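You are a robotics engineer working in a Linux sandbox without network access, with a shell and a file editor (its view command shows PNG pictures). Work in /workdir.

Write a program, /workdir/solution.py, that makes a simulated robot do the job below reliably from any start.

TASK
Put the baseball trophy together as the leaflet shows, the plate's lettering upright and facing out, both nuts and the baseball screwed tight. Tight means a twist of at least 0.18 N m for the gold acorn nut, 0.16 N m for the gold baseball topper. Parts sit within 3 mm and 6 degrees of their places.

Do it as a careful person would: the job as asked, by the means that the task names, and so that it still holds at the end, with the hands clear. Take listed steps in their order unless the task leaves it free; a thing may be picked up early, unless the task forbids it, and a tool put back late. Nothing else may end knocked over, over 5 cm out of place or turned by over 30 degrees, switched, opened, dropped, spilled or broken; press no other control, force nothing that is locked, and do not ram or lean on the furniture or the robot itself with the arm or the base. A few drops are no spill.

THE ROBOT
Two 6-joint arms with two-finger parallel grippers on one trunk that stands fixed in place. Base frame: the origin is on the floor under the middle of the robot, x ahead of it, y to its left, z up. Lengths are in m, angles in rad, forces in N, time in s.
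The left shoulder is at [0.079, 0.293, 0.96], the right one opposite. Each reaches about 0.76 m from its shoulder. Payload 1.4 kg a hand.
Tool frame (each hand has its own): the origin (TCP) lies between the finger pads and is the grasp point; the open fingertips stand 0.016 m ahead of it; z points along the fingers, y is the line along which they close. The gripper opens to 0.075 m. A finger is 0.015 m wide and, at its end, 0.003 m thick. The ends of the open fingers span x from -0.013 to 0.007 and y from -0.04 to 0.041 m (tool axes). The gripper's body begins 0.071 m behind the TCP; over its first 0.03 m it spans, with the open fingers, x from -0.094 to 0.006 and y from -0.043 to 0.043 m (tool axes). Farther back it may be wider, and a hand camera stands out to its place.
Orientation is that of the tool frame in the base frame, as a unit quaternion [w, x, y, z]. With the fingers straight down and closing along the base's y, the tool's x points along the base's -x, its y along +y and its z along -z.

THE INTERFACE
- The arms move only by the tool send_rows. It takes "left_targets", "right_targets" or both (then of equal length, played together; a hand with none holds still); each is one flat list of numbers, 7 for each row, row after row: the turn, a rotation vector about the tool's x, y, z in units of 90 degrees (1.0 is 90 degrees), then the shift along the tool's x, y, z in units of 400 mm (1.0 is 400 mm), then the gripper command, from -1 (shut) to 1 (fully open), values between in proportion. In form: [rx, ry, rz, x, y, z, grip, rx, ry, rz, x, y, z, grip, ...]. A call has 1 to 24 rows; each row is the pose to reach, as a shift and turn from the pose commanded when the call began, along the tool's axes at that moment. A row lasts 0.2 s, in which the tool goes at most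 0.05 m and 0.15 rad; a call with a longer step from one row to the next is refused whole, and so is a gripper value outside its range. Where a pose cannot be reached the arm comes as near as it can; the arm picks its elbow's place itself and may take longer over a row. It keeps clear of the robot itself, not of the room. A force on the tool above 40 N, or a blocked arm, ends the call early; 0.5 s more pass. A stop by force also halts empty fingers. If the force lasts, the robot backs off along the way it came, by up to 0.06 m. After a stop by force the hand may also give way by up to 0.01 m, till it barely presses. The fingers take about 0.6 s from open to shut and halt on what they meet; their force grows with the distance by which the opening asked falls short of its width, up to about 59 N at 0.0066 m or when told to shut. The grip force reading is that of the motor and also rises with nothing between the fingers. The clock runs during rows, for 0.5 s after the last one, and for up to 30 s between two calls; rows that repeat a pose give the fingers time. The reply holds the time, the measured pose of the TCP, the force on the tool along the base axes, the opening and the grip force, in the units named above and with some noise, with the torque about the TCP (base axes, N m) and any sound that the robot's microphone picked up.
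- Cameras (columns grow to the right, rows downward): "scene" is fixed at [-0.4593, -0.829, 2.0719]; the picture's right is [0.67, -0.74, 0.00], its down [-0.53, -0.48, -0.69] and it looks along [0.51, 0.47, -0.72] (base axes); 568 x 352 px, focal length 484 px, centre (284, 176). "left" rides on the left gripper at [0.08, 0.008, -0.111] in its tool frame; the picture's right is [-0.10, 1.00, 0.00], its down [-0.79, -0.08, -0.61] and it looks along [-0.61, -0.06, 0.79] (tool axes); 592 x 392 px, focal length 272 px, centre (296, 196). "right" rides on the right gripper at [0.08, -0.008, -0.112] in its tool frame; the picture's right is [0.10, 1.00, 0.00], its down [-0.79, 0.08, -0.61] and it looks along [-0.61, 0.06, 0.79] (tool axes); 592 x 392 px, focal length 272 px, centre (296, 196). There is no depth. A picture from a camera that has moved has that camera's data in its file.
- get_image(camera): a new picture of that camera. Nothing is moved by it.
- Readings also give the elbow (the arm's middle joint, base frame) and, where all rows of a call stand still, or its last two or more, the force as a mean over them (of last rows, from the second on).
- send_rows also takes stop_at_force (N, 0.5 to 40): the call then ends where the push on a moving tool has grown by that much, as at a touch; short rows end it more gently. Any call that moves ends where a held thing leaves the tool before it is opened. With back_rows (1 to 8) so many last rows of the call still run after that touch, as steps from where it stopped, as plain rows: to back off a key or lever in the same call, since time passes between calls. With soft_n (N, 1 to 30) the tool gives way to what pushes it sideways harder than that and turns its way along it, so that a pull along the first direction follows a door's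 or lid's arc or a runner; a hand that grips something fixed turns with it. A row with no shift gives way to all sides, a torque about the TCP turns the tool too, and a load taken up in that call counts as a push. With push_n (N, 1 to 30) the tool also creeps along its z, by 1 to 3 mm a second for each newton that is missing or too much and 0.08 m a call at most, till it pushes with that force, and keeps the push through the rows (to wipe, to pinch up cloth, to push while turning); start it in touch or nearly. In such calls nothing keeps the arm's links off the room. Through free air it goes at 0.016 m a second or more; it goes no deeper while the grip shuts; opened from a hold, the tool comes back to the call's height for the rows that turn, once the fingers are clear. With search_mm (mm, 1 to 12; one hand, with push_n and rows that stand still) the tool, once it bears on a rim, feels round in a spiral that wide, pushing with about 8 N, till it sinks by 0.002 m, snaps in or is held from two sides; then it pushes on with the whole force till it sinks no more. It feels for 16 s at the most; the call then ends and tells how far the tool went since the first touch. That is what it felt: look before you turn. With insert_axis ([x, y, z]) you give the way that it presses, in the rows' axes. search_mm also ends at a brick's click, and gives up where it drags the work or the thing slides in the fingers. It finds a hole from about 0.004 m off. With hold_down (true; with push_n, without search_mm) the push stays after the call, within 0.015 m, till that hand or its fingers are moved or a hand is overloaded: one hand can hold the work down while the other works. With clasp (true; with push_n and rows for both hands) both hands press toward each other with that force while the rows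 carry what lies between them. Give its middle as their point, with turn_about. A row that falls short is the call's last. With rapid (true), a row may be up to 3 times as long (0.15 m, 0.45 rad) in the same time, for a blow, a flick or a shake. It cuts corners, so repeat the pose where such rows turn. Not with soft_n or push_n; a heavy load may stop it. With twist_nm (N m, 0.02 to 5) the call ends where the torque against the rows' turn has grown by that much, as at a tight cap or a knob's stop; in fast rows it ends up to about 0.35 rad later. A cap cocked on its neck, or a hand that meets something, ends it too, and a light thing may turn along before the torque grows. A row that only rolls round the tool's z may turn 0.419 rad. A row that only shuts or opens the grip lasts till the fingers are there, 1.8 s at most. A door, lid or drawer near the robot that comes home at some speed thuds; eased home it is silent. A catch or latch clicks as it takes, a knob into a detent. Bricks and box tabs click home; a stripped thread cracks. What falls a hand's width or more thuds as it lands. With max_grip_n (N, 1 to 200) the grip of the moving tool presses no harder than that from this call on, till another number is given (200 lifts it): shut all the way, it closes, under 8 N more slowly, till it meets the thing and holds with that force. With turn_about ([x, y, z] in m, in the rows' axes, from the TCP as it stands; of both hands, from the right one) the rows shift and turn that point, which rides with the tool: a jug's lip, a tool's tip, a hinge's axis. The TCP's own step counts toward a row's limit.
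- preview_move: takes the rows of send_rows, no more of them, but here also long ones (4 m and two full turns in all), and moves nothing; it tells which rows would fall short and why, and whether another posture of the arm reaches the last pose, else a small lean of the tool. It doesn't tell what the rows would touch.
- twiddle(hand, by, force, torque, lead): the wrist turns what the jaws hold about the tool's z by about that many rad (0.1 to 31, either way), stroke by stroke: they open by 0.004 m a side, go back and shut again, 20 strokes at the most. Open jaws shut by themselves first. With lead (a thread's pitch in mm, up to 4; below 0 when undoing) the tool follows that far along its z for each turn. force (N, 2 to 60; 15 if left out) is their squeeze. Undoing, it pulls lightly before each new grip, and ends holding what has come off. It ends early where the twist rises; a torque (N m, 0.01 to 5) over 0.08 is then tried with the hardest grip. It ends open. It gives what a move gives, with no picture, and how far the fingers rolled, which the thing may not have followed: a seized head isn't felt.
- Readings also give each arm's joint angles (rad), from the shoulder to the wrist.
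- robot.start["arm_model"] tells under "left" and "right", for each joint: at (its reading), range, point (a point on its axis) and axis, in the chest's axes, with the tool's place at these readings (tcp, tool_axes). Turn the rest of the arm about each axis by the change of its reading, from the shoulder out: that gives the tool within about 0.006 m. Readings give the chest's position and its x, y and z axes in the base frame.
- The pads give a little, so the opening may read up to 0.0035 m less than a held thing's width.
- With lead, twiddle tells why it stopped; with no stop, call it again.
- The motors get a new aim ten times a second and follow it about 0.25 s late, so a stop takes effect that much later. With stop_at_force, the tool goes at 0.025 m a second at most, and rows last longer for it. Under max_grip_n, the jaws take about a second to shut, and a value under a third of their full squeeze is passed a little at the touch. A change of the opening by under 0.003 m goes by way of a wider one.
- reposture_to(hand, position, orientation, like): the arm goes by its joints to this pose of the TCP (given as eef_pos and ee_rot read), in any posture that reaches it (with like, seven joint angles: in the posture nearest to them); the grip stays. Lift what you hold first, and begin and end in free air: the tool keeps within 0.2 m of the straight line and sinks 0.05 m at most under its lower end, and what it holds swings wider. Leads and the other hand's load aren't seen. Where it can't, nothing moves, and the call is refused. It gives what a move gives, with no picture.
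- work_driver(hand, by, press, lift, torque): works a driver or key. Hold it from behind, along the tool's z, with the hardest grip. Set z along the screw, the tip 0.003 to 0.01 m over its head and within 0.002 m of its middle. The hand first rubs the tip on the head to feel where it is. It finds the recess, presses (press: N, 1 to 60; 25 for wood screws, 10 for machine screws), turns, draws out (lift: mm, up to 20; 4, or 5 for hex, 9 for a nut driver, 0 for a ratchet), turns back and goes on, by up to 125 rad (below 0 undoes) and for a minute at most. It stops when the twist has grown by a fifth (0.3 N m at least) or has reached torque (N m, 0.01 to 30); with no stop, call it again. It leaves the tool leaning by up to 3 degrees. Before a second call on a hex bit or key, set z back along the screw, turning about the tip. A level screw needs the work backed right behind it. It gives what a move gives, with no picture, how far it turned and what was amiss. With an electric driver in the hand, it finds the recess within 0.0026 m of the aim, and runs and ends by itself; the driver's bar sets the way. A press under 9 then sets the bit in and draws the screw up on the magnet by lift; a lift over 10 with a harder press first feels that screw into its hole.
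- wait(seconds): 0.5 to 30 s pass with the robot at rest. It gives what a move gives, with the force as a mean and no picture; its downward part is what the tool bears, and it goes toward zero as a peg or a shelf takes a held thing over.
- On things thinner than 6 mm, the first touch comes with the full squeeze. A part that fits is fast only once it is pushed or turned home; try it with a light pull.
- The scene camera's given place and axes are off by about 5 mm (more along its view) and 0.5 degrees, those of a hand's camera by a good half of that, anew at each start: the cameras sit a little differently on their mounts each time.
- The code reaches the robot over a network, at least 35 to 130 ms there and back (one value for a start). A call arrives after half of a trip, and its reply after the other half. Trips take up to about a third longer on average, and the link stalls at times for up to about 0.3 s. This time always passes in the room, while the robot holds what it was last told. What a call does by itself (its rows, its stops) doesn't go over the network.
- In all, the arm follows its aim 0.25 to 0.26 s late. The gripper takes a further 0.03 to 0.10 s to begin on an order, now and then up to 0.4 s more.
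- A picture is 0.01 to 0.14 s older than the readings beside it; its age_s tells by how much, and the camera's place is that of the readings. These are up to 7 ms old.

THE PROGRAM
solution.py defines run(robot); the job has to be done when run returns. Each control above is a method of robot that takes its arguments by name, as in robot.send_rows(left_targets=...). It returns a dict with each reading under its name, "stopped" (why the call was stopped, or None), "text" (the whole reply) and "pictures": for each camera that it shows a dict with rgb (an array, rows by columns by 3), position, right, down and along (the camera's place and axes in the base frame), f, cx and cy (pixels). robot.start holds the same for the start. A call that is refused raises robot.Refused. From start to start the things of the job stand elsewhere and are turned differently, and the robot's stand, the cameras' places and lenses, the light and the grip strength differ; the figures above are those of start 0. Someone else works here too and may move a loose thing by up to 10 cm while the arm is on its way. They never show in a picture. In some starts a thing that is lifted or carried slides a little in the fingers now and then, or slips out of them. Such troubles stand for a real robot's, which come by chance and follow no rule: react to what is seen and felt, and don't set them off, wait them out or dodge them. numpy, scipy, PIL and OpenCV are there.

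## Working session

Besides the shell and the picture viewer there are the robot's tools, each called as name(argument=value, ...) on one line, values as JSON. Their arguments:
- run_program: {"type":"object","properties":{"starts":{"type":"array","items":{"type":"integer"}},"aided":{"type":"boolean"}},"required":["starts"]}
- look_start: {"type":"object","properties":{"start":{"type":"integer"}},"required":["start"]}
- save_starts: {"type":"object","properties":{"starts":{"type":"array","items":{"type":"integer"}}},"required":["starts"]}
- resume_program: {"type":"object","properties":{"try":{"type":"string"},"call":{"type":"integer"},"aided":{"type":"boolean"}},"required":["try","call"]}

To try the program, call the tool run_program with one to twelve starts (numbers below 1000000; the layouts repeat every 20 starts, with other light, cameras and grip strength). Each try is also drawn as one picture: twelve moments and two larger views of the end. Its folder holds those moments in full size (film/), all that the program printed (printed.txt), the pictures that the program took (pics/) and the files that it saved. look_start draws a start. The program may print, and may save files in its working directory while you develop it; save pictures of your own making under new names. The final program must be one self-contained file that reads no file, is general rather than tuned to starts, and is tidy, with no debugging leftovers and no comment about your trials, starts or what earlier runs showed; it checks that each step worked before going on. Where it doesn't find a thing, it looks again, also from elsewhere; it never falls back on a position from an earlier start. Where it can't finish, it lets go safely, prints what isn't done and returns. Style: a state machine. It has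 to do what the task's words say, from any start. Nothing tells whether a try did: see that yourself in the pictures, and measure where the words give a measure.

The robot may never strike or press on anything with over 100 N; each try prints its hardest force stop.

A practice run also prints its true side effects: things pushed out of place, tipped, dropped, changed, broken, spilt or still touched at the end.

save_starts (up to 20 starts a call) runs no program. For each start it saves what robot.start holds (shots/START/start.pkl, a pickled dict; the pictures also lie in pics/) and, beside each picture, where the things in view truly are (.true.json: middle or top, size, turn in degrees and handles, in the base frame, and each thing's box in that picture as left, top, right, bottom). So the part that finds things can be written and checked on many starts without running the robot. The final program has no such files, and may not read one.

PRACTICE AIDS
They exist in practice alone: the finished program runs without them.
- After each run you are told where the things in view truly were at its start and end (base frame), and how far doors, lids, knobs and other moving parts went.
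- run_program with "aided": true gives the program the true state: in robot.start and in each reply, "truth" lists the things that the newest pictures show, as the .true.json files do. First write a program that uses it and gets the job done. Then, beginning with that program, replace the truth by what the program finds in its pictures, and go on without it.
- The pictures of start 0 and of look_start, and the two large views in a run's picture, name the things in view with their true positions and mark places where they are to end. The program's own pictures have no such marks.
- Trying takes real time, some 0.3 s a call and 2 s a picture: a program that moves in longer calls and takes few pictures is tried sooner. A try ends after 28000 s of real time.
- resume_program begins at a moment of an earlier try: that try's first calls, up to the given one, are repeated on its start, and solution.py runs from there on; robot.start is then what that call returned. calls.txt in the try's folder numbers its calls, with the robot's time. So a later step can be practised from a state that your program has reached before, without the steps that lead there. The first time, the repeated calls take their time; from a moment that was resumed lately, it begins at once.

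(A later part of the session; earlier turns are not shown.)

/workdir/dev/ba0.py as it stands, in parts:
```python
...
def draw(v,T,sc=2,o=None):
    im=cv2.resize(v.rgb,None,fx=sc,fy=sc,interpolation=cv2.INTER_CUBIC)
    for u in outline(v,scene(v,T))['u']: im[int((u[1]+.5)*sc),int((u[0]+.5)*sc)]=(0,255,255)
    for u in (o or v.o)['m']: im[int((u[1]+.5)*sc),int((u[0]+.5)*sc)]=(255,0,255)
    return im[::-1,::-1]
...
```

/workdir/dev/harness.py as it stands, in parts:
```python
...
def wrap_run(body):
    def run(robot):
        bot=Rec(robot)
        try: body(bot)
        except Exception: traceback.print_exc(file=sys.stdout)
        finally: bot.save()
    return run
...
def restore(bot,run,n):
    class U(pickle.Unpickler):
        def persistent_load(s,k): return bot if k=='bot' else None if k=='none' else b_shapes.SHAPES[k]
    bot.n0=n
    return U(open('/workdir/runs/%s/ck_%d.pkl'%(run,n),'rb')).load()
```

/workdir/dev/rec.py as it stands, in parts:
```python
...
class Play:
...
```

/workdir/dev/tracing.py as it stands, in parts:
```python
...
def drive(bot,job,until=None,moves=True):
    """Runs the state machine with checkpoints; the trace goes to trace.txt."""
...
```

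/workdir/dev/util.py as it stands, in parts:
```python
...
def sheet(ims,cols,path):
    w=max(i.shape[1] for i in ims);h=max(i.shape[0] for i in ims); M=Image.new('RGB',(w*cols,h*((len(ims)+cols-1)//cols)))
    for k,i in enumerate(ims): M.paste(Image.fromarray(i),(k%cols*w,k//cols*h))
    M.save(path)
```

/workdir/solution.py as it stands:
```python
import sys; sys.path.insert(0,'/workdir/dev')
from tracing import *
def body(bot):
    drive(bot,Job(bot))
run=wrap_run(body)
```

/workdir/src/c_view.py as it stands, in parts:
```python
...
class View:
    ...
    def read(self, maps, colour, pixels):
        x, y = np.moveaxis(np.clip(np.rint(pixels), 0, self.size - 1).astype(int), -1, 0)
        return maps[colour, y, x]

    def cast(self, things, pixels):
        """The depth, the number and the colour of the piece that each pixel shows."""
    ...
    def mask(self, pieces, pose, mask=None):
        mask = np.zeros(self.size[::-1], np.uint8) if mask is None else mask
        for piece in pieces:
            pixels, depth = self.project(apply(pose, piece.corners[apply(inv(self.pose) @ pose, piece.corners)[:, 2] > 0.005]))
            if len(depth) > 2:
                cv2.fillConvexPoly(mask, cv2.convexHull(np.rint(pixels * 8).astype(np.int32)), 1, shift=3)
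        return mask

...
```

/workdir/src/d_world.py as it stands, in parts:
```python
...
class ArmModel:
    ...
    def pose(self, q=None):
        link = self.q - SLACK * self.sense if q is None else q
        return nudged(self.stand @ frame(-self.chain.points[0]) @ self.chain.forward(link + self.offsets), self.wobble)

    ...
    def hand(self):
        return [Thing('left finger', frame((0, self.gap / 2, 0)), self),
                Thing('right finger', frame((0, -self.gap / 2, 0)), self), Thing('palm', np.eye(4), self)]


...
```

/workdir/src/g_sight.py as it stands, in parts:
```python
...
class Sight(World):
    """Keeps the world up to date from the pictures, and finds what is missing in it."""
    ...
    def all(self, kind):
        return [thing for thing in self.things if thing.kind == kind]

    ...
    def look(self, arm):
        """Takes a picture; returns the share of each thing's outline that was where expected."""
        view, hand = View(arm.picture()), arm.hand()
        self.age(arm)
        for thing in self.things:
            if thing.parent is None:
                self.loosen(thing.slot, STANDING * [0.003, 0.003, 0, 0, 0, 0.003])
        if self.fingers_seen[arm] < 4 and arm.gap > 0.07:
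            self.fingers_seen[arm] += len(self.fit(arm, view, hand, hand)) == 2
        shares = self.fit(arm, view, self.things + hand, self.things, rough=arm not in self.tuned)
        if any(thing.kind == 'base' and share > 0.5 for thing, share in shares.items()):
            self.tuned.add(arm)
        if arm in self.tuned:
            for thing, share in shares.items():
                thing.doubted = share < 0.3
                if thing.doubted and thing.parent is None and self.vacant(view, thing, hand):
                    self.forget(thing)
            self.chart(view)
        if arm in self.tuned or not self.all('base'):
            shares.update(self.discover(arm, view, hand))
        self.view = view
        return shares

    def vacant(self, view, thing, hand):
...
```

```bash
cd /workdir; cat src/h_grasp.py
```

```text
from g_sight import *
# ----------------------------------------------------------------- planning

# Where each kind is held: the place on it, how far ahead of the TCP, and its width there.
Hold = namedtuple('Hold', 'place depth width')
HOLDS = {
    'base': Hold((0, -30.3, 29.5), 11, 16),
    'plate': Hold((0, 0, 29), 9, 3),
    'ring': Hold((0, 0, 5.5), 11.5, 42),
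    'column': Hold((0, 0, 58), 3, 30),
    'slab': Hold((0, 0, 17.5), 11, 6),
    'nut': Hold((0, 0, 9.5), 10, 26),
    'topper': Hold((0, 0, 59.7), 0, 54),
}

# The leaflet's steps: the place of each part on the base, and the height at which it enters.
Step = namedtuple('Step', 'kind place entry')
STEPS = [Step('plate', (0, -30.3, 26), 34)] + [
    Step(kind, (x, 9.5, height), 151)
    for kind, height, xs in (('ring', 24, both(62)), ('column', 40, both(62)), ('slab', 125, [0]),
                             ('nut', 137, both(62)), ('topper', 137, [0])) for x in xs]
HOVER, BACK_OFF = 0.006, 0.05

# A plan takes a thing with the tool at one pose and brings it to goal; sweep is the room that needs.
Plan = namedtuple('Plan', 'cost arm tool goal sweep', defaults=(None, []))


def wide(kind):
    """The opening with which the fingers come to a part."""
    return min(OPEN, (HOLDS[kind].width + (16 if kind == 'base' else 24)) * MM)


def seat_on(base, step, turn=0.0):
    return base @ frame(np.array(step.place) * MM) @ spin(turn)


def heights(step):
    """How far over its place a part is let go and is lined up; a ring slides down the rest of its rod."""
    return 0.058 * (step.kind == 'ring'), (step.entry - step.place[2]) * MM + HOVER


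def strain(arm, tool):
    """What a pose costs: more near a joint's stop or full stretch, endless out of reach."""
    q = arm.solve(tool)
    if arm.chain.margin(q) < 0.05 or q[2] < 0.45:
        return np.inf
    return 0.25 * q[5] ** 2 + 2 * max(0, 0.9 - q[2]) + 2 * max(0, 0.2 - arm.chain.margin(q))


def passing(plan, room, tools, opening, load=None, need=0.004):
    """The plan with the hand passing these poses, and the cost of the lack of room there."""
    sweep, least = [], 1.0
    for tool in tools:
        q = plan.arm.solve(tool)
        parts = q is not None and bodies(plan.arm, q, opening, load)
        least = min(least, room.clearance(parts, touching=True)) if parts else -1
        if least < need:
            return plan._replace(cost=np.inf)
        sweep += parts
    return plan._replace(cost=plan.cost + 40 * max(0, need + 0.015 - least), sweep=plan.sweep + sweep)


def cheapest(options, checked=lambda plan: plan, patience=8):
    """The plan with the least cost, checking the options in their order and only as far as needed."""
    best = Plan(np.inf, None, None)
    for option in sorted(options, key=lambda plan: plan.cost):
        if option.cost >= best.cost or not patience:
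            break
        option = checked(option)
        best = min(best, option, key=lambda plan: plan.cost)
        patience -= option.cost < np.inf
    return best if best.cost < np.inf else None


def grasps(arms, thing, upright=False):
    """The ways within reach to hold a standing part."""
    hold, pose = HOLDS[thing.kind], thing.pose()
    if thing.kind in ('plate', 'base'):
        # The palm has to pass the rods; on the base it may help to close the fingers askew.
        ways = (0, 180), (-45, -38, -30, -15, 15, 30, 38, 45), (0, 5, 10)[:1 + 2 * (thing.kind == 'base')], (0, -7, 7, -14, 14, -22, 22)
    else:
        ways = range(0, 360, 15), [0] if upright else (0, 15, 25, 33, 40, 46, 52, 58, 64), [0], [0]
    for yaw, tilt, skew, along in itertools.product(*ways):
        place = frame((np.array(hold.place) + (along, 0, 0)) * MM, rot([skew * DEG, 0, 0]))
        tool = pose @ place @ pointing(yaw * DEG, tilt * DEG) @ frame((-4 * MM * np.sin(tilt * DEG), 0, -hold.depth * MM))
        for arm in arms:
            cost = strain(arm, tool)
            if cost < np.inf:
                cost = (cost + strain(arm, raised(tool, BACK_OFF))) / 2
                yield Plan(cost + abs(tilt) / 30 + skew / 3 + abs(along) / 40, arm, tool)


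def approached(plan, kind, room):
    return passing(plan, room, [raised(plan.tool, height) for height in (0, 0.025, BACK_OFF)], wide(kind))


def placing(arm, load, goals, span, room):
    """The best of the goals, each with its cost, to lower a held part to; span is the heights over it."""
    options = []
    for cost, goal in goals:
        tool = goal @ inv(load.local)
        cost += strain(arm, raised(tool, span[1] + 0.006))
        if cost < np.inf:
            options.append(Plan(cost + strain(arm, raised(tool, span[0])), arm, tool, goal))
    return cheapest(options, lambda plan: passing(
        plan, room, [raised(plan.tool, height + 0.002) for height in span], wide(load.kind)), patience=4)


def seating(arm, load, step, base, room):
    """The best turn in which to bring a held part to its place, the camera in front if it can be."""
    turns = np.array({'plate': [0], 'slab': [0, 180]}.get(step.kind, range(0, 360, 15))) * DEG
    goals = [seat_on(base, step, turn) for turn in turns]
    costs = [0.3 * abs(wrap(heading(inv(base) @ goal @ inv(load.local)) + np.pi / 2)) for goal in goals]
    return placing(arm, load, zip(costs, goals), heights(step), room)


def carrying(options, thing, room, lowering, patience=8):
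    """The best of these grasps, given how to plan the lowering of the part."""
    def checked(plan):
        plan = approached(plan, thing.kind, room)
        end = plan.cost < np.inf and lowering(plan.arm, Load(thing.kind, inv(plan.tool) @ thing.pose()))
        if not end:
            return plan._replace(cost=np.inf)
        return plan._replace(cost=plan.cost + end.cost, goal=end.goal, sweep=plan.sweep + end.sweep)
    return cheapest(options, checked, patience)


def mounting(arms, thing, step, base, room):
    """The best way to take a part from where it is straight to its place on the base."""
    return carrying(grasps(arms, thing, upright=True), thing, room, lambda arm, load: seating(arm, load, step, base, room))


def on_grid(values, points):
    cells = np.rint((points[..., :2] - GRID[0, 0, :2]) / CELL).astype(int)
    return values[tuple(np.moveaxis(np.clip(cells, 0, np.array(values.shape) - 1), -1, 0))]


def spots(world, thing, arm, takers, sweep):
    """Free places on the table for a part, with their costs, best within the upright reach of a taker."""
    taken = Room([other for other in world.things if other is not thing], [skin_of(sweep)]).points
    taken, rim = cKDTree(taken[taken[:, 2] < TOP + 0.11, :2]), world.table()
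    cells = GRID[::2, ::2].reshape(-1, 3)
    cells = cells[on_grid(world.bare, cells) & (norm(cells[:, :2] - arm.chain.shoulder) < 0.62) & (norm(cells - thing.place()) > 0.03)]
    reach = np.min([norm(cells[:, :2] - taker.chain.shoulder) for taker in takers], 0)
    costs = (8 * np.maximum(0, reach - 0.41) + 2 * (reach > 0.455) + 10 * np.maximum(0, 0.32 - cells[:, 0])
             + norm(cells - thing.place()))
    long, found = thing.kind == 'slab', []
    radius = 0.036 if long else norm(CORNERS[thing.kind][:, :2]).max()
    for turn in np.arange(0, 360, 30) * DEG:
        discs = cells[:, None] + np.linspace(-0.06, 0.06, 5)[:, None] * spin(turn)[:3, 0] * long
        gap, edge = taken.query(discs[..., :2])[0].min(1) - radius, on_grid(rim, discs).min(1) - radius
        total = costs + 20 * np.maximum(0, 0.06 - gap) + 20 * np.maximum(0, 0.04 - edge)
        total[(gap < 0.025) | (edge < 0.015)] = np.inf
        found += [(total[i], frame(cells[i]) @ spin(turn)) for i in np.argsort(total)[:30] if total[i] < np.inf]
    return found


def ferrying(world, arms, thing, takers, sweep, room):
    """The best way to move a part to a free place that is clear of sweep."""
    plans = []
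    for arm in arms:
        goals = spots(world, thing, arm, takers, sweep)
        plans.append(goals and carrying(grasps([arm], thing), thing, room, patience=3, lowering=lambda arm, load: placing(
            arm, load, goals, (0, BACK_OFF), room)))
    return cheapest(filter(None, plans))


def rod_strain(arm, base, step):
    """What it costs an arm to work straight down on a step's place."""
    top = seat_on(base, step)[:3, 3] + (0, 0, heights(step)[1] + 0.068)
    return strain(arm, frame(top) @ pointing(np.arctan2(*(top[:2] - arm.chain.shoulder)[::-1])))


def holder_grasps(world, arms, thing):
    """The grasps on the holder or on the plate with which the palm clears the rods, one for each attitude."""
    base = world.one('base')
    pose = base.pose() if thing is base else thing.pose() @ inv(seat_on(np.eye(4), STEPS[0]))
    points = apply(inv(base.pose()), Room([one for one in world.stack(base) if one.kind != 'plate']).points)
    own, best = Room([], [apply(pose, points[points[:, 2] > 0.036])]), {}
    for plan in sorted(grasps(arms, thing), key=lambda plan: plan.cost):
        key = plan.arm, tuple(np.round(plan.tool[:3, :3].ravel(), 2))
        if key not in best and plan.cost < np.inf:
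            plan = approached(plan, thing.kind, own)
            if plan.cost < np.inf:
                best[key] = plan._replace(sweep=[])
    return list(best.values())


def path_to(start, site):
    change = between(start, site)
    return [nudged(start, change * share) for share in np.linspace(0, 1, int(norm(change[:3]) / 0.03) + 2)]


def hauling(options, base, site, room):
    """The best of these grasps to slide the base to a site."""
    def checked(plan):
        load = Load('base', inv(plan.tool) @ base.pose())
        tools = [pose @ inv(load.local) for pose in path_to(base.pose(), site)]
        plan = plan._replace(cost=plan.cost + max(strain(plan.arm, tool) for tool in tools + [raised(tools[-1], 0.04)]), goal=site)
        return passing(plan, room, tools[1:], wide('base'), load, need=0.012)
    return cheapest(options, lambda plan: checked(approached(plan, 'base', room)))


def sites(world, arms, pulls, plate_grasps):
    """Places for the base from which the arms can do the rest, with their costs, the best first."""
    base, plate, rim, found = world.one('base'), world.one('plate'), world.table(), []
    others = [thing for thing in world.things if thing.parent is None and thing is not base]
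    outlines = [apply(thing.pose(), SKINS[thing.kind][SKINS[thing.kind][:, 2] < 0.003]) for thing in others]
    owners, outlines = np.repeat(np.arange(len(others)), list(map(len, outlines))), np.vstack(outlines)
    tolls = np.array([np.inf if thing.kind == 'block' else 0.6 for thing in others])
    cells = GRID[::2, ::2].reshape(-1, 3)
    for turn in np.arange(-20, 31, 10) * DEG:
        axes = spin(heading(base.pose()) + turn)
        rods = cells[:, None] + apply(axes, [np.array(step.place) * MM for step in STEPS[1:3]])
        reach = np.min([norm(rods[..., :2] - arm.chain.shoulder) for arm in arms], 0).max(1)
        edge = on_grid(rim, cells[:, None] + apply(axes, SHAPES['base'][0].corners)).min(1)
        costs = (20 * np.maximum(0, reach - 0.36) + 20 * np.maximum(0, 0.34 - rods[..., 0].min(1))
                 + 20 * np.maximum(0, 0.03 - edge) + 2 * norm(cells - base.place()) + abs(turn))
        for i in np.flatnonzero((reach < 0.41) & (edge > 0.012) & (rods[..., 0].min(1) > 0.29)):
            site = frame(cells[i]) @ axes
            swept = np.any([(abs(apply(inv(pose), outlines)[:, :2]) < (0.11, 0.057)).all(1)
                            for pose in path_to(base.pose(), site)[1:]], 0)
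            found.append(Plan(costs[i] + tolls[np.unique(owners[swept])].sum(), None, None, site))

    def least(plans, move):
        return min((plan.cost + strain(plan.arm, move @ plan.tool) for plan in plans), default=np.inf)

    def checked(plan):
        cost = plan.cost + least(pulls, plan.goal @ inv(base.pose()))
        if plate.parent is not base:
            cost += least(plate_grasps, raised(seat_on(plan.goal, STEPS[0]), 0.02) @ inv(plate.pose()))
        return plan._replace(cost=cost)
    found = sorted(found, key=lambda plan: plan.cost)[:300]
    return sorted((plan for plan in map(checked, found) if plan.cost < np.inf), key=lambda plan: plan.cost)
```

```bash
cd /workdir; cat src/i_skills.py src/j_job.py
```

```text
from h_grasp import *
# ------------------------------------------------------------------- skills

PARKED = (0.26, 0.52, 1.0, 0.8, 0.15)
DRAG_FORCE = 7
PUT_DOWN = STANDING * [0.1, 0.1, 1, 1, 1, 0.2]


def outlook(arm, x, y, z, yaw, tilt):
    side = np.sign(arm.chain.shoulder[1])
    return frame((x, side * y, z)) @ pointing(side * yaw, tilt)


def standing(pose):
    return frame((*pose[:2, 3], TOP)) @ spin(heading(pose))


class Hands:
    """The moves that the job is made of, each guided and checked by sight."""

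    def __init__(self, robot):
        self.arms = [Arm(robot, side) for side in ('right', 'left')]
        self.world = Sight(self.arms)
        self.active = None

    def room(self, *without):
        return Room([thing for thing in self.world.things if thing not in without])

    def travel(self, arm, pose):
        """Brings a hand to a pose on a free way, the other arm first out of its way."""
        for other in self.arms:
            if other is not arm and self.active in (None, other):
                self.glide(other, outlook(other, *PARKED))
        self.active = arm
        self.glide(arm, pose)

    def glide(self, arm, pose):
        arm.trim = np.zeros(6)
        arm.follow(self.room(arm.held).route(arm, arm.angles(pose)))
        if arm.held is not None:
            self.world.jostle(arm.held, 1 * MM, 2 * DEG)

    def watch(self, arm, *things):
        """Takes a picture in which these things have to show."""
        shares = self.world.look(arm)
        for thing in things:
            if shares.get(thing, 0) < 0.3:
                raise Trouble(f'the {thing.kind} is not where it should be')

    def take(self, arm, thing, tool):
        """Closes the fingers on a part, following it by sight."""
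        relative, width = inv(thing.pose()) @ tool, HOLDS[thing.kind].width * MM
        arm.opening = wide(thing.kind)
        self.travel(arm, raised(tool, BACK_OFF))
        self.watch(arm, thing)
        if norm(between(tool, thing.pose() @ relative)[:3]) > 0.008:
            raise Trouble(f'the {thing.kind} has moved')
        arm.line(raised(thing.pose() @ relative, 0.014))
        self.watch(arm, thing)
        arm.settle(raised(thing.pose() @ relative, 0.01), 0.0012)
        arm.line(thing.pose() @ relative, 0.006)
        arm.grip(0)
        if not width - 0.0045 < arm.gap < width + 0.003:
            raise Trouble(f'the fingers missed the {thing.kind}')
        pose, tool = thing.pose(), arm.pose()
        off = apply(inv(tool) @ pose, np.array(HOLDS[thing.kind].place) * MM)[1]
        self.world.put(thing, frame(-off * tool[:3, 1]) @ pose, arm, np.zeros(6))
        self.world.jostle(thing, 1 * MM, 2 * DEG)
        arm.held = thing

    def drag(self, arm, site):
        """Slides the base over the table by its holder."""
        base = arm.held
        path = path_to(standing(base.pose()), site)
        relative, way = inv(path[0]) @ arm.pose(arm.goal), between(path[0], site)[:3]
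        arm.brace(DRAG_FORCE * way / norm(way))
        for pose in path[1:]:
            arm.line(pose @ relative, 0.006)
            arm.trim = np.clip(arm.trim + 0.5 * arm.error(), -0.2, 0.2)
            self.world.jostle(base, 1 * MM, 2 * DEG)
            self.world.look(arm)
        arm.relax()
        self.let_go(arm, standing(base.pose()), None, PUT_DOWN)

    def lift(self, arm):
        """Raises the part that the fingers have closed on and sees how it sits in them."""
        arm.line(raised(arm.pose(arm.goal), 0.035), 0.008)
        self.watch(arm, arm.held)

    def let_go(self, arm, pose, parent, doubt):
        """Opens the fingers and lifts them clear of the part, which then is at pose."""
        thing, arm.held = arm.held, None
        self.world.put(thing, pose, parent, doubt)
        arm.grip(wide(thing.kind))
        arm.trim = np.zeros(6)
        arm.line(raised(arm.pose(), 0.04))
        self.watch(arm, thing)

    def set_down(self, arm, pose):
        """Stands the held part on the table."""
        thing = arm.held
        self.travel(arm, raised(pose, 0.03) @ inv(thing.local))
        self.watch(arm, thing)
        arm.line(raised(pose, 0.01) @ inv(thing.local))
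        arm.trim = 0.6 * arm.error()
        arm.line(raised(pose, -0.003) @ inv(thing.local), 0.004)
        self.let_go(arm, standing(thing.pose()), None, PUT_DOWN)

    def sink(self, arm, depth):
        """Lowers the hand; returns by how much it fell short."""
        goal = raised(arm.pose(arm.goal), -depth)
        arm.line(goal, 0.004 if depth < 0.02 else 0.008)
        return arm.pose()[2, 3] - goal[2, 3]

    def align(self, arm, step, turn, offset):
        """Brings the held part right over its place, looking until it is."""
        base, thing = self.world.one('base'), arm.held
        for attempt in range(4):
            self.watch(arm, base, thing)
            over = frame((*offset, heights(step)[1])) @ seat_on(base.pose(), step, turn)
            miss = between(thing.pose(), over)
            print('   align', np.round(miss[:3] * 1000, 1), np.round(miss[3:] / DEG, 1))
            if attempt and norm(miss[:2]) < 0.0009 and abs(miss[2]) < 0.002 and norm(miss[3:]) < 0.7 * DEG:
                break
            arm.settle(over @ inv(thing.local), 0.0008)

    def thread(self, arm, step, turn):
        """Gets the held part started on its rod or in its slot, trying a little aside where it meets the rim."""
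        for attempt in range(10):
            offset = 0.0006 * np.sqrt(max(0, attempt - 1)) * np.array([np.cos(2.4 * attempt), np.sin(2.4 * attempt)])
            self.align(arm, step, turn, offset)
            over = arm.pose(arm.goal)
            short = self.sink(arm, HOVER + 0.006)
            print('   short', round(short * 1000, 1))
            if short < 0.0025:
                return
            arm.line(over)
            self.world.jostle(arm.held, 0.5 * MM, 1 * DEG)
        raise Trouble(f'the {step.kind} does not go on')
from i_skills import *
# ------------------------------------------------------------------ the job

# Places to look from, for the left hand: x, y, z, yaw, tilt.
OUTLOOKS = [(0.30, 0.14, 1.03, -0.25, 0.45), (0.36, 0.22, 0.98, -0.1, 0.7), (0.29, 0.2, 1.0, -0.3, 0.05),
            (0.28, 0.36, 0.99, 0.2, 0.05), (0.33, 0.42, 1.0, 0.35, 0.6)]


class Job(Hands):
    """The state machine: each state is a method that returns the next one."""

    def __init__(self, robot):
        super().__init__(robot)
        self.mounted, self.site = {}, None
        self.thing = self.plan = self.then = None
        self.state = self.survey

    def advance(self):
        self.state = self.state()

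    def step(self):
        return next((step for step in STEPS if step not in self.mounted), None)

    def survey(self):
        """Looks over the whole table with both hands."""
        for arm in self.arms:
            for place in OUTLOOKS:
                self.travel(arm, outlook(arm, *place))
                self.world.look(arm)
        return self.choose

    def choose(self):
        """Decides what to do next."""
        step, base = self.step(), self.world.one('base')
        if step is None:
            return None
        if self.site is not None or not self.workable(base.pose()):
            return self.relocate
        takers = self.takers(base.pose(), step)
        parts = [thing for thing in self.world.all(step.kind) if thing not in self.mounted.values()]
        parts.sort(key=lambda thing: min(norm(thing.place()[:2] - arm.chain.shoulder) for arm in takers))
        for thing in parts:
            plan = mounting(takers, thing, step, base.pose(), self.room(thing))
            if plan:
                return self.order(thing, plan, self.mount)
        if step.kind == 'plate':
            return self.arrange(parts[0], lambda room: mounting(takers, parts[0], step, base.pose(), room), self.mount)
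        return self.shift(parts[0], takers, [])

    def takers(self, base, step):
        return [arm for arm in self.arms if step.kind == 'plate' or rod_strain(arm, base, step) < np.inf]

    def workable(self, site):
        """Tells if the steps that remain can be done with the base at this site."""
        if not all(self.takers(site, step) for step in STEPS if step not in self.mounted):
            return False
        room = Room(self.world.all('block'), [skin_of([('base', site)])])
        return STEPS[0] in self.mounted or bool(mounting(self.arms, self.world.one('plate'), STEPS[0], site, room))

    def relocate(self):
        """Picks a site for the base within the arms' upright reach, and clears the way there."""
        base, plate = self.world.one('base'), self.world.one('plate')
        pulls = holder_grasps(self.world, self.arms, base)
        fixed = self.room(*self.world.stack(base), *self.world.loose())
        if self.site is None or not hauling(pulls, base, self.site, fixed):
            plate_grasps = [] if STEPS[0] in self.mounted else holder_grasps(self.world, self.arms, plate)
            options = (plan.goal for plan in sites(self.world, self.arms, pulls, plate_grasps)[:40])
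            self.site = next((site for site in options if hauling(pulls, base, site, fixed) and self.workable(site)), None)
        if self.site is None:
            raise Trouble('there is no site for the base')
        return self.arrange(base, lambda room: hauling(pulls, base, self.site, room), self.haul)

    def arrange(self, thing, planner, then, sweep=(), waiting=()):
        """Orders a move of a thing or, where other parts are in its way, first that of one of those."""
        stack, loose = self.world.stack(thing), [other for other in self.world.loose() if other not in waiting]
        plan = planner(self.room(*stack))
        if plan:
            return self.order(thing, plan, then)
        plan = planner(self.room(*stack, *loose))
        if not plan:
            raise Trouble(f'the {thing.kind} is out of reach')
        blocker = min((other for other in loose if other is not thing), key=lambda other: Room([other]).gap(plan.sweep))
        base = self.world.one('base').pose() if self.site is None else self.site
        takers = {arm for step in STEPS if step.kind == blocker.kind for arm in self.takers(base, step)}
        return self.shift(blocker, takers or self.arms, [*sweep, *plan.sweep], [*waiting, thing])

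    def shift(self, thing, takers, sweep, waiting=()):
        return self.arrange(thing, lambda room: ferrying(self.world, self.arms, thing, takers, sweep, room),
                            self.ferry, sweep, waiting)

    def order(self, thing, plan, then):
        self.thing, self.plan, self.then = thing, plan, then
        return self.fetch

    def fetch(self):
        """Takes hold of the thing that is to be moved."""
        self.take(self.plan.arm, self.thing, self.plan.tool)
        if self.thing.kind != 'base':
            self.lift(self.plan.arm)
        return self.then

    def haul(self):
        self.drag(self.plan.arm, self.site)
        self.site = None
        return self.choose

    def ferry(self):
        self.set_down(self.plan.arm, self.plan.goal)
        return self.choose

    def mount(self):
        """Puts the held part in its place on the base."""
        arm, step, base = self.plan.arm, self.step(), self.world.one('base')
        plan = seating(arm, self.thing, step, base.pose(), self.room(self.thing))
        if not plan:
            raise Trouble(f'the {step.kind} cannot be brought to its place as it is held')
        turn, (low, high) = heading(inv(base.pose()) @ plan.goal), heights(step)
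        self.travel(arm, raised(plan.tool, high + 0.006))
        if step.kind in ('nut', 'topper'):
            self.align(arm, step, turn, (0, 0))
            return self.screw
        self.thread(arm, step, turn)
        short = self.sink(arm, high - low - HOVER - 0.006 + 0.004)
        print('   short', round(short * 1000, 1))
        self.let_go(arm, seat_on(base.pose(), step, turn), base, SEATED * 3)
        print('   seat', np.round(between(seat_on(base.pose(), step, turn), self.thing.pose()) * 1000, 1))
        self.mounted[step] = self.thing
        return self.choose

    def screw(self):
        return None
```

```bash
cd /workdir; cat dev/harness.py dev/rec.py dev/tracing.py tmp/replay.py tmp/tr.sh tmp/mv.py
```

```text
from rec import *
import traceback, time, io, os, glob
import b_shapes
def truth_of(bot,kind,near):
    c=[t for t in bot.truth if KIND.get(t['name'])==kind]
    return min(c,key=lambda t:np.linalg.norm(np.array(t['centre'])-near)) if c else None
def wrap_run(body):
    def run(robot):
        bot=Rec(robot)
        try: body(bot)
        except Exception: traceback.print_exc(file=sys.stdout)
        finally: bot.save()
    return run
def checkpoint(bot,obj):
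    class P(pickle.Pickler):
        def persistent_id(s,o):
            if o is bot: return 'bot'
            if type(o).__name__=='View': return 'none'
            if type(o) is list:
                for k,v in b_shapes.SHAPES.items():
                    if o is v: return k
    with open('ck_%d.pkl'%bot.n,'wb') as f: P(f).dump(obj)
def restore(bot,run,n):
    class U(pickle.Unpickler):
        def persistent_load(s,k): return bot if k=='bot' else None if k=='none' else b_shapes.SHAPES[k]
    bot.n0=n
    return U(open('/workdir/runs/%s/ck_%d.pkl'%(run,n),'rb')).load()
"""Recording / replaying robot wrappers."""
from util import *
import copy
def pack(r):
    r=dict(r)
    if r.get('pictures'):
        r['pictures']={c:dict(p,rgb=cv2.imencode('.png',p['rgb'],[cv2.IMWRITE_PNG_COMPRESSION,1])[1]) for c,p in r['pictures'].items()}
    return r
def unpack(r):
    r=dict(r)
    if r.get('pictures'): r['pictures']={c:dict(p,rgb=cv2.imdecode(p['rgb'],1)) for c,p in r['pictures'].items()}
    return r
class Rec:
    n0=0
    def __init__(s,robot): s.robot=robot; s.start=robot.start; s.Refused=robot.Refused; s.log=[('start',{},pack(robot.start))]; s.truth=robot.start.get('truth',[]); s.last=robot.start
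    def __getattr__(s,name):
        def call(**a):
            try: r=getattr(s.robot,name)(**a)
            except s.Refused as e: s.log.append((name,a,{'refused':str(e)})); print('REFUSED',name,e); raise
            s.log.append((name,a,pack(r))); s.truth=r.get('truth',s.truth); s.last=r
            extra={k:v for k,v in r.items() if not k.startswith(('left_','right_','chest','time_s','text','pictures','truth','stopped','arm_model','taken')) and 'allow a turn' not in k}
            if extra or r.get('stopped'): print('  !',s.n,name,r.get('stopped'),extra)
            return r
        return call
    @property
    def n(s): return len(s.log)-1+s.n0
    def save(s): pickle.dump(s.log,open('log.pkl','wb'))
class End(BaseException): pass
class Play:
    n0=0
    n=property(lambda s:s.k+s.n0)
    def save(s): pass
    class Refused(Exception): pass
    def __init__(s,run,stop=10**9):
        s.log=pickle.load(open('/workdir/runs/%s/log.pkl'%run,'rb')); s.start=s.last=unpack(s.log[0][2]); s.k=0; s.stop=stop; s.truth=s.start.get('truth',[])
    def __getattr__(s,name):
        def call(**a):
            s.k+=1
            if s.k>=len(s.log) or s.n>s.stop: raise End('end of log')
            n,b,r=s.log[s.k]
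            if n!=name: raise End('diverged at %d: %s vs %s'%(s.n,name,n))
            if 'refused' in r: raise s.Refused(r['refused'])
            s.truth=r.get('truth',s.truth); s.last=unpack(r); return s.last
        return call
from harness import *
from j_job import *
def mm(d): return '%s %s'%(np.round(d[:3]*1000,1),np.round(d[3:]/DEG,1))
def instrument(bot,moves=True,looks=True):
    def patch(cls,name,after):
        f=getattr(cls,name); f=getattr(f,'orig',f)
        def g(s,*a,**k):
            r=f(s,*a,**k); after(s,r,*a); return r
        g.orig=f; setattr(cls,name,g)
    def moved(tag):
        def after(arm,r,*a):
            print(bot.n,tag,arm.side[0],'err',mm(between(arm.pose(arm.goal),arm.pose())),'trim',np.round(arm.trim*1000).astype(int),'F',np.round(bot.last[arm.side+'_force']))
        return after
    if moves:
        patch(Arm,'follow',moved('follow')); patch(Arm,'settle',moved('settle'))
        patch(Arm,'grip',lambda arm,r,*a:print(bot.n,'grip gap %.1f'%(arm.gap*1000),bot.last[arm.side+'_gripper_force']))
    if looks:
        patch(Sight,'look',lambda W,r,arm:print(bot.n,'look',arm.side[0],' '.join('%s%.2f'%(t.kind[:2],x) for t,x in r.items()),'| held '+mm(np.r_[arm.held.local[:3,3],rotvec(arm.held.pose())]) if arm.held else ''))
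    def overlay(W,r,arm):
        im=draw(np.clip(W.view.image,0,255).astype(np.uint8),W.view,W.things+arm.hand(),sc=2)
        Image.fromarray(im).save('ov_%d.jpg'%bot.n,quality=90)
    if isinstance(bot,Play):
        f=Sight.look
        def g(W,arm):
            r=f(W,arm); overlay(W,r,arm); return r
        g.orig=getattr(f,'orig',f); Sight.look=g
def drive(bot,job,until=None,moves=True):
    """Runs the state machine with checkpoints; the trace goes to trace.txt."""
    import contextlib
    instrument(bot,moves)
    with open('trace.txt','w') as f, contextlib.redirect_stdout(f):
        try:
            while job.state is not None:
                name=job.state.__name__
                if not isinstance(bot,Play): checkpoint(bot,job); bot.save()
                if until and until(job): break
                T,p=job.thing,job.plan
                print('==',bot.n,name,*((T.kind,p.arm.side,np.round(T.place()[:2],3),'tilt',round(np.degrees(np.arccos(min(1,-p.tool[2,2])))),job.then.__name__,np.round(p.goal[:2,3],2)) if name=='fetch' else ()),flush=True)
                job.advance()
        except Exception: traceback.print_exc(file=f)
    print(''.join(open('trace.txt').readlines()[-2:])[-300:])
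import sys,os,glob; sys.path.insert(0,'/workdir/dev')
from harness import *
run=os.path.basename(glob.glob('/workdir/runs/%s*'%sys.argv[1])[0])
os.makedirs('/workdir/tmp/ov',exist_ok=True); os.chdir('/workdir/tmp/ov'); os.system('rm -f *')
G={}; exec(open('/workdir/runs/%s/solution.py'%run).read(),G)
bot=Play(run,int(sys.argv[2]) if len(sys.argv)>2 else 10**9)
try: G['body'](bot)
except End as e: print(e)
#!/bin/bash
# tr.sh RUNPREFIX [regex] : trace lines
f=$(ls -d /workdir/runs/$1* | head -1)/trace.txt
grep -E "${2:-.}" $f | cut -c1-${3:-150}
import sys, glob
from PIL import Image, ImageDraw
# usage: mv.py out cols scale crop(x0,y0,x1,y1|-) files...
out,cols,sc,crop=sys.argv[1],int(sys.argv[2]),float(sys.argv[3]),sys.argv[4]
fs=sys.argv[5:]
ims=[]
for f in fs:
    im=Image.open(f).convert('RGB')
    if crop!='-': im=im.crop(tuple(int(x) for x in crop.split(',')))
    if 'left' in f.split('/')[-1] or 'right' in f.split('/')[-1]: im=im.rotate(180)
    im=im.resize((int(im.width*sc),int(im.height*sc)),Image.BICUBIC)
    ImageDraw.Draw(im).text((3,3),f.split('/')[-1],fill=(255,255,0))
    ims.append(im)
w=max(i.width for i in ims);h=max(i.height for i in ims)
M=Image.new('RGB',(w*cols,h*((len(ims)+cols-1)//cols)))
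for i,im in enumerate(ims): M.paste(im,((i%cols)*w,(i//cols)*h))
M.save(out)
```

```bash
cd /workdir; cat dev/util.py; tmp/tr.sh 017 . 170 | tail -32; python3 tmp/replay.py 017 | tail -3; ls tmp/ov
```

```text
import sys; sys.path[:0]=['/workdir/src','/workdir/dev']
import pickle, numpy as np, cv2
from PIL import Image
np.set_printoptions(linewidth=220,suppress=True,precision=2)
KIND={'marble trophy base':'base','gold foot ring':'ring','red column':'column','marble top slab':'slab','gold acorn nut':'nut','gold baseball topper':'topper','slotted block':'block','lettered plate':'plate'}
def draw(rgb,view,things=None,sc=2,crop=None):
    im=cv2.resize(rgb,None,fx=sc,fy=sc,interpolation=cv2.INTER_CUBIC)
    def dot(u,c):
        x,y=int((u[0]+.5)*sc),int((u[1]+.5)*sc)
        if 0<=x<im.shape[1] and 0<=y<im.shape[0]: im[y:y+1+(sc>3),x:x+1+(sc>3)]=c
    for u in view.outline(things or view.things)['pixel']: dot(u,(0,255,255))
    if hasattr(view,'edges'):
        for u in view.edges['found']: dot(u,(255,0,255))
    if crop: im=im[crop[1]*sc:crop[3]*sc,crop[0]*sc:crop[2]*sc]
    return np.ascontiguousarray(im[::-1,::-1])
def sheet(ims,cols,path):
    w=max(i.shape[1] for i in ims);h=max(i.shape[0] for i in ims); M=Image.new('RGB',(w*cols,h*((len(ims)+cols-1)//cols)))
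    for k,i in enumerate(ims): M.paste(Image.fromarray(i),(k%cols*w,k//cols*h))
    M.save(path)
== 32 haul
33 follow l err [1.5 3.  1.3] [ 0.7 -0.2  0.7] trim [  50    1    2    9 -100   24] F [8. 1. 1.]
34 look l ba0.71 nu1.00 | held [16.8 29.9 37.6] [ -0.3   0.3 -88.8]
35 follow l err [-6.4 -1.4 -0.2] [ 0.7 -0.4 -1.4] trim [  51    3    2    4 -107   21] F [ 8. -2.  0.]
36 look l ba0.71 nu1.00 ri0.93 | held [16.9 29.8 37.7] [ -0.4   0.3 -87.8]
37 follow l err [-7.5 -0.3 -0.4] [ 0.7  0.3 -0.5] trim [  44    4    1   -1 -110   29] F [ 0.  8. -1.]
38 look l ba0.72 co0.95 nu1.00 ri0.97 | held [16.9 30.  37.5] [ -0.7   0.5 -83.3]
40 grip gap 31.6 0.0
41 follow l err [ 1.2  1.2 -3.7] [ 0.5 -0.1  0.1] trim [0 0 0 0 0 0] F [ 0.  0. -2.]
42 look l ba0.78 co1.00 nu0.96 ri1.00 sl1.00 
== 42 choose
== 42 fetch plate left [ 0.29 -0.04] tilt 30 mount [ 0.34 -0.2 ]
44 follow l err [-0.7  1.  -1.2] [0.5 0.2 0.1] trim [0 0 0 0 0 0] F [-0.  0.  1.]
45 look l ba0.73 bl0.77 pl0.66 co0.99 sl1.00 
46 follow l err [-2.1  1.6 -1.2] [ 0.6  0.2 -0. ] trim [0 0 0 0 0 0] F [1. 0. 2.]
47 look l ba0.84 bl0.82 pl0.27 co1.00 ri0.97 sl1.00 
Traceback (most recent call last):
  File "/workdir/dev/tracing.py", line 39, in drive
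    job.advance()
    ~~~~~~~~~~~^^
  File "/workdir/src/j_job.py", line 19, in advance
    self.state = self.state()
                 ~~~~~~~~~~^^
  File "/workdir/src/j_job.py", line 97, in fetch
    self.take(self.plan.arm, self.thing, self.plan.tool)
    ~~~~~~~~~^^^^^^^^^^^^^^^^^^^^^^^^^^^^^^^^^^^^^^^^^^^
  File "/workdir/src/i_skills.py", line 59, in take
    self.watch(arm, thing)
    ~~~~~~~~~~^^^^^^^^^^^^
  File "/workdir/src/i_skills.py", line 48, in watch
    raise Trouble(f'the {thing.kind} is not where it should be')
a_geometry.Trouble: the plate is not where it should be
    raise Trouble(f'the {thing.kind} is not where it should be')
a_geometry.Trouble: the plate is not where it should be

ov_11.jpg
ov_14.jpg
ov_16.jpg
ov_18.jpg
ov_20.jpg
ov_22.jpg
ov_25.jpg
ov_27.jpg
ov_3.jpg
ov_34.jpg
ov_36.jpg
ov_38.jpg
ov_42.jpg
ov_45.jpg
ov_47.jpg
ov_5.jpg
ov_7.jpg
ov_9.jpg
trace.txt
```

View /workdir/start0/pics/000_scene.png

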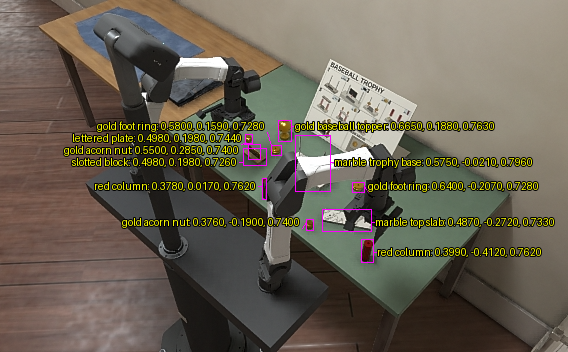

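```bash
cd /workdir; python3 tmp/mv.py tmp/a.png 1 1 - tmp/ov/ov_45.jpg tmp/ov/ov_47.jpg
```

```text
(no output)
```

View /workdir/tmp/a.png

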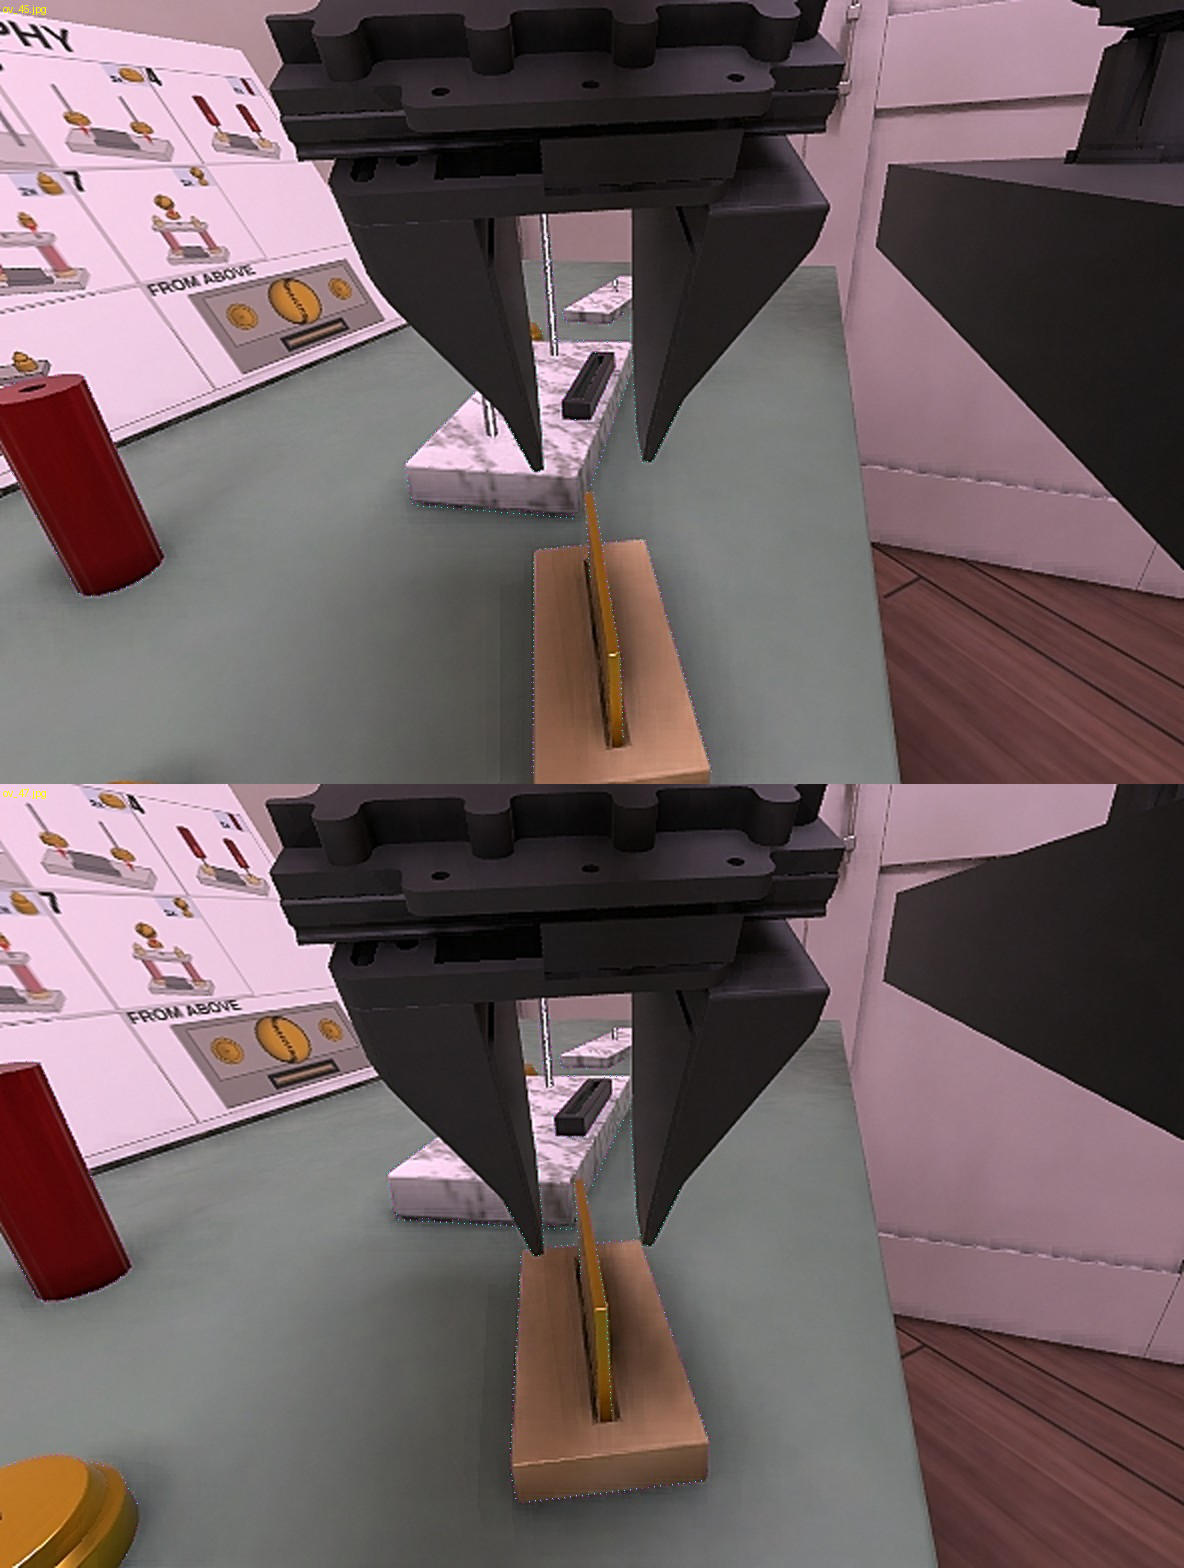

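```bash
cd /workdir; python3 - <<'E'
import re
p='src/c_view.py'; s=open(p).read()
s+='''
    def presence(self, thing, things):
        """How much of what should show of a thing has its colour; None where too little shows."""
        pixels = np.argwhere(self.mask(thing.pieces, thing.pose()))[:, ::-1]
        pixels = pixels[::len(pixels) // 400 + 1]
        _, number, colour = self.cast(things, pixels)
        own = (number // 10 == things.index(thing)) & (colour == thing.pieces[0].colour)
        return self.read(self.inner, colour[own], pixels[own]).mean() if own.sum() > 30 else None
'''
open(p,'w').write(s)
p='src/g_sight.py'; s=open(p).read()
s=s.replace('''        self.view = view
        return shares
''','''        for plate in self.all('plate'):
            # Seen from its end, the plate has more colour than outline to show.
            shares[plate] = max(shares.get(plate, 0), 2 * (view.presence(plate, self.things + hand) or 0) - 1)
        self.view = view
        return shares
''')
open(p,'w').write(s)
E
cat > solution.py <<'E'
import sys; sys.path.insert(0,'/workdir/dev')
from tracing import *
def body(bot):
    drive(bot,restore(bot,'017_start16',42))
run=wrap_run(body)
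E
ls runs/017_start16 | head -30
```

```text
calls.txt
ck_0.pkl
ck_22.pkl
ck_32.pkl
ck_42.pkl
film
film.png
log.pkl
pics
printed.txt
solution.py
trace.txt
```

resume_program(try="017_start16", call=42, aided=true)

```text
start 16: the program ran to its end; ended at 94 s after 10 calls; force stops 0; side effects: tr plate is still touched; picture: runs/018_start16/film.png
truly, at the start (base frame, m): lettered plate middle [0.286, -0.038, 0.744], turned -67.0 degrees; gold foot ring middle [0.383, 0.056, 0.728], turned 62.0 degrees; red column middle [0.5, -0.027, 0.762], turned 62.0 degrees; gold foot ring middle [0.46, -0.351, 0.728], turned 31.0 degrees; red column middle [0.331, -0.389, 0.762], turned -89.0 degrees; marble top slab middle [0.412, -0.507, 0.733], turned -95.0 degrees; gold acorn nut middle [0.554, 0.052, 0.74], turned 52.0 degrees; gold acorn nut middle [0.302, -0.296, 0.74], turned -144.0 degrees; gold baseball topper middle [0.498, 0.228, 0.763], turned -95.0 degrees; slotted block middle [0.286, -0.038, 0.726], turned -67.0 degrees; marble trophy base middle [0.433, -0.162, 0.796], turned -93.0 degrees; leaflet middle [0.713, -0.184, 0.853], turned -95.0 degrees
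truly, at the end (base frame, m): lettered plate middle [0.286, -0.039, 0.779], turned -67.0 degrees; gold foot ring middle [0.383, 0.056, 0.728], turned 62.0 degrees; red column middle [0.5, -0.027, 0.762], turned 62.0 degrees; gold foot ring middle [0.46, -0.351, 0.728], turned 31.0 degrees; red column middle [0.331, -0.389, 0.762], turned -89.0 degrees; marble top slab middle [0.412, -0.507, 0.733], turned -95.0 degrees; gold acorn nut middle [0.554, 0.052, 0.74], turned 52.0 degrees; gold acorn nut middle [0.302, -0.296, 0.74], turned -144.0 degrees; gold baseball topper middle [0.498, 0.228, 0.763], turned -95.0 degrees; slotted block middle [0.285, -0.037, 0.726], turned -67.0 degrees; marble trophy base middle [0.37, -0.199, 0.796], turned -84.0 degrees; leaflet middle [0.713, -0.184, 0.853], turned -95.0 degrees
    raise Trouble(f'the {step.kind} cannot be brought to its place as it is held')
a_geometry.Trouble: the plate cannot be brought to its place as it is held
```

```bash
cd /workdir; tmp/tr.sh 018 . 170 | head -20; python3 tmp/replay.py 018 | tail -1; ls tmp/ov; python3 tmp/mv.py tmp/a.png 1 1 300,250,900,784 tmp/ov/ov_52.jpg
```

```text
== 42 fetch plate left [ 0.29 -0.04] tilt 30 mount [ 0.34 -0.2 ]
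44 follow l err [-1.3  1.5 -1.8] [0.5 0.3 0.2] trim [0 0 0 0 0 0] F [ 0. -0.  1.]
45 look l ba0.77 bl0.83 pl0.83 co0.95 sl1.00 
46 follow l err [-1.6  0.9 -1.4] [ 0.4  0.2 -0.2] trim [0 0 0 0 0 0] F [ 1. -0.  1.]
47 look l ba0.85 bl0.83 pl0.74 co1.00 ri0.97 sl1.00 
48 settle l err [-0.4  0.2 -0.9] [ 0.1  0.1 -0.1] trim [0 0 0 0 0 0] F [ 1. -0.  1.]
49 follow l err [-1.1  1.5 -1.1] [ 0.3  0.3 -0.1] trim [0 0 0 0 0 0] F [0. 0. 2.]
50 grip gap 2.1 60.2
51 follow l err [-0.9  0.3 -1.4] [0.5 0.3 0.1] trim [0 0 0 0 0 0] F [-0.  1. -2.]
52 look l ba0.84 bl0.67 pl0.90 co0.97 ri1.00 | held [14.  -2.1 34. ] [ -0.3   0.4 -69.9]
== 52 mount
Traceback (most recent call last):
  File "/workdir/dev/tracing.py", line 39, in drive
    job.advance()
    ~~~~~~~~~~~^^
  File "/workdir/src/j_job.py", line 19, in advance
    self.state = self.state()
                 ~~~~~~~~~~^^
  File "/workdir/src/j_job.py", line 116, in mount
    raise Trouble(f'the {step.kind} cannot be brought to its place as it is held')

ov_45.jpg
ov_47.jpg
ov_52.jpg
trace.txt
```

```bash
cd /workdir; cat > tmp/ovz.py <<'E'
import sys,os,glob; sys.path.insert(0,'/workdir/dev')
# ovz.py RUN call scale x0,y0,x1,y1 (in the turned picture) : zoomed overlay of the look at that call
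from tracing import *
run=os.path.basename(glob.glob('/workdir/runs/%s*'%sys.argv[1])[0]); calls=[int(c) for c in sys.argv[2].split(',')]; sc=int(sys.argv[3])
x0,y0,x1,y1=map(int,sys.argv[4].split(','))
os.chdir('/workdir/tmp/ov'); G={}; exec(open('/workdir/runs/%s/solution.py'%run).read(),G)
bot=Play(run,max(calls)); ims=[]
import tracing
def instrument(bot,moves=True,looks=True):
    f=Sight.look
    def g(W,arm):
        r=f(W,arm)
        if bot.n in calls: ims.append(draw(np.clip(W.view.image,0,255).astype(np.uint8),W.view,W.things+arm.hand(),sc=sc,crop=(592-x1,392-y1,592-x0,392-y0)))
        return r
    Sight.look=g
tracing.instrument=instrument
try: G['body'](bot)
except End as e: pass
sheet(ims,int(sys.argv[5]) if len(sys.argv)>5 else len(ims),'/workdir/tmp/a.png')
E
python3 tmp/ovz.py 018 47,52 4 235,170,365,360 >/dev/null
```

```text
(no output)
```

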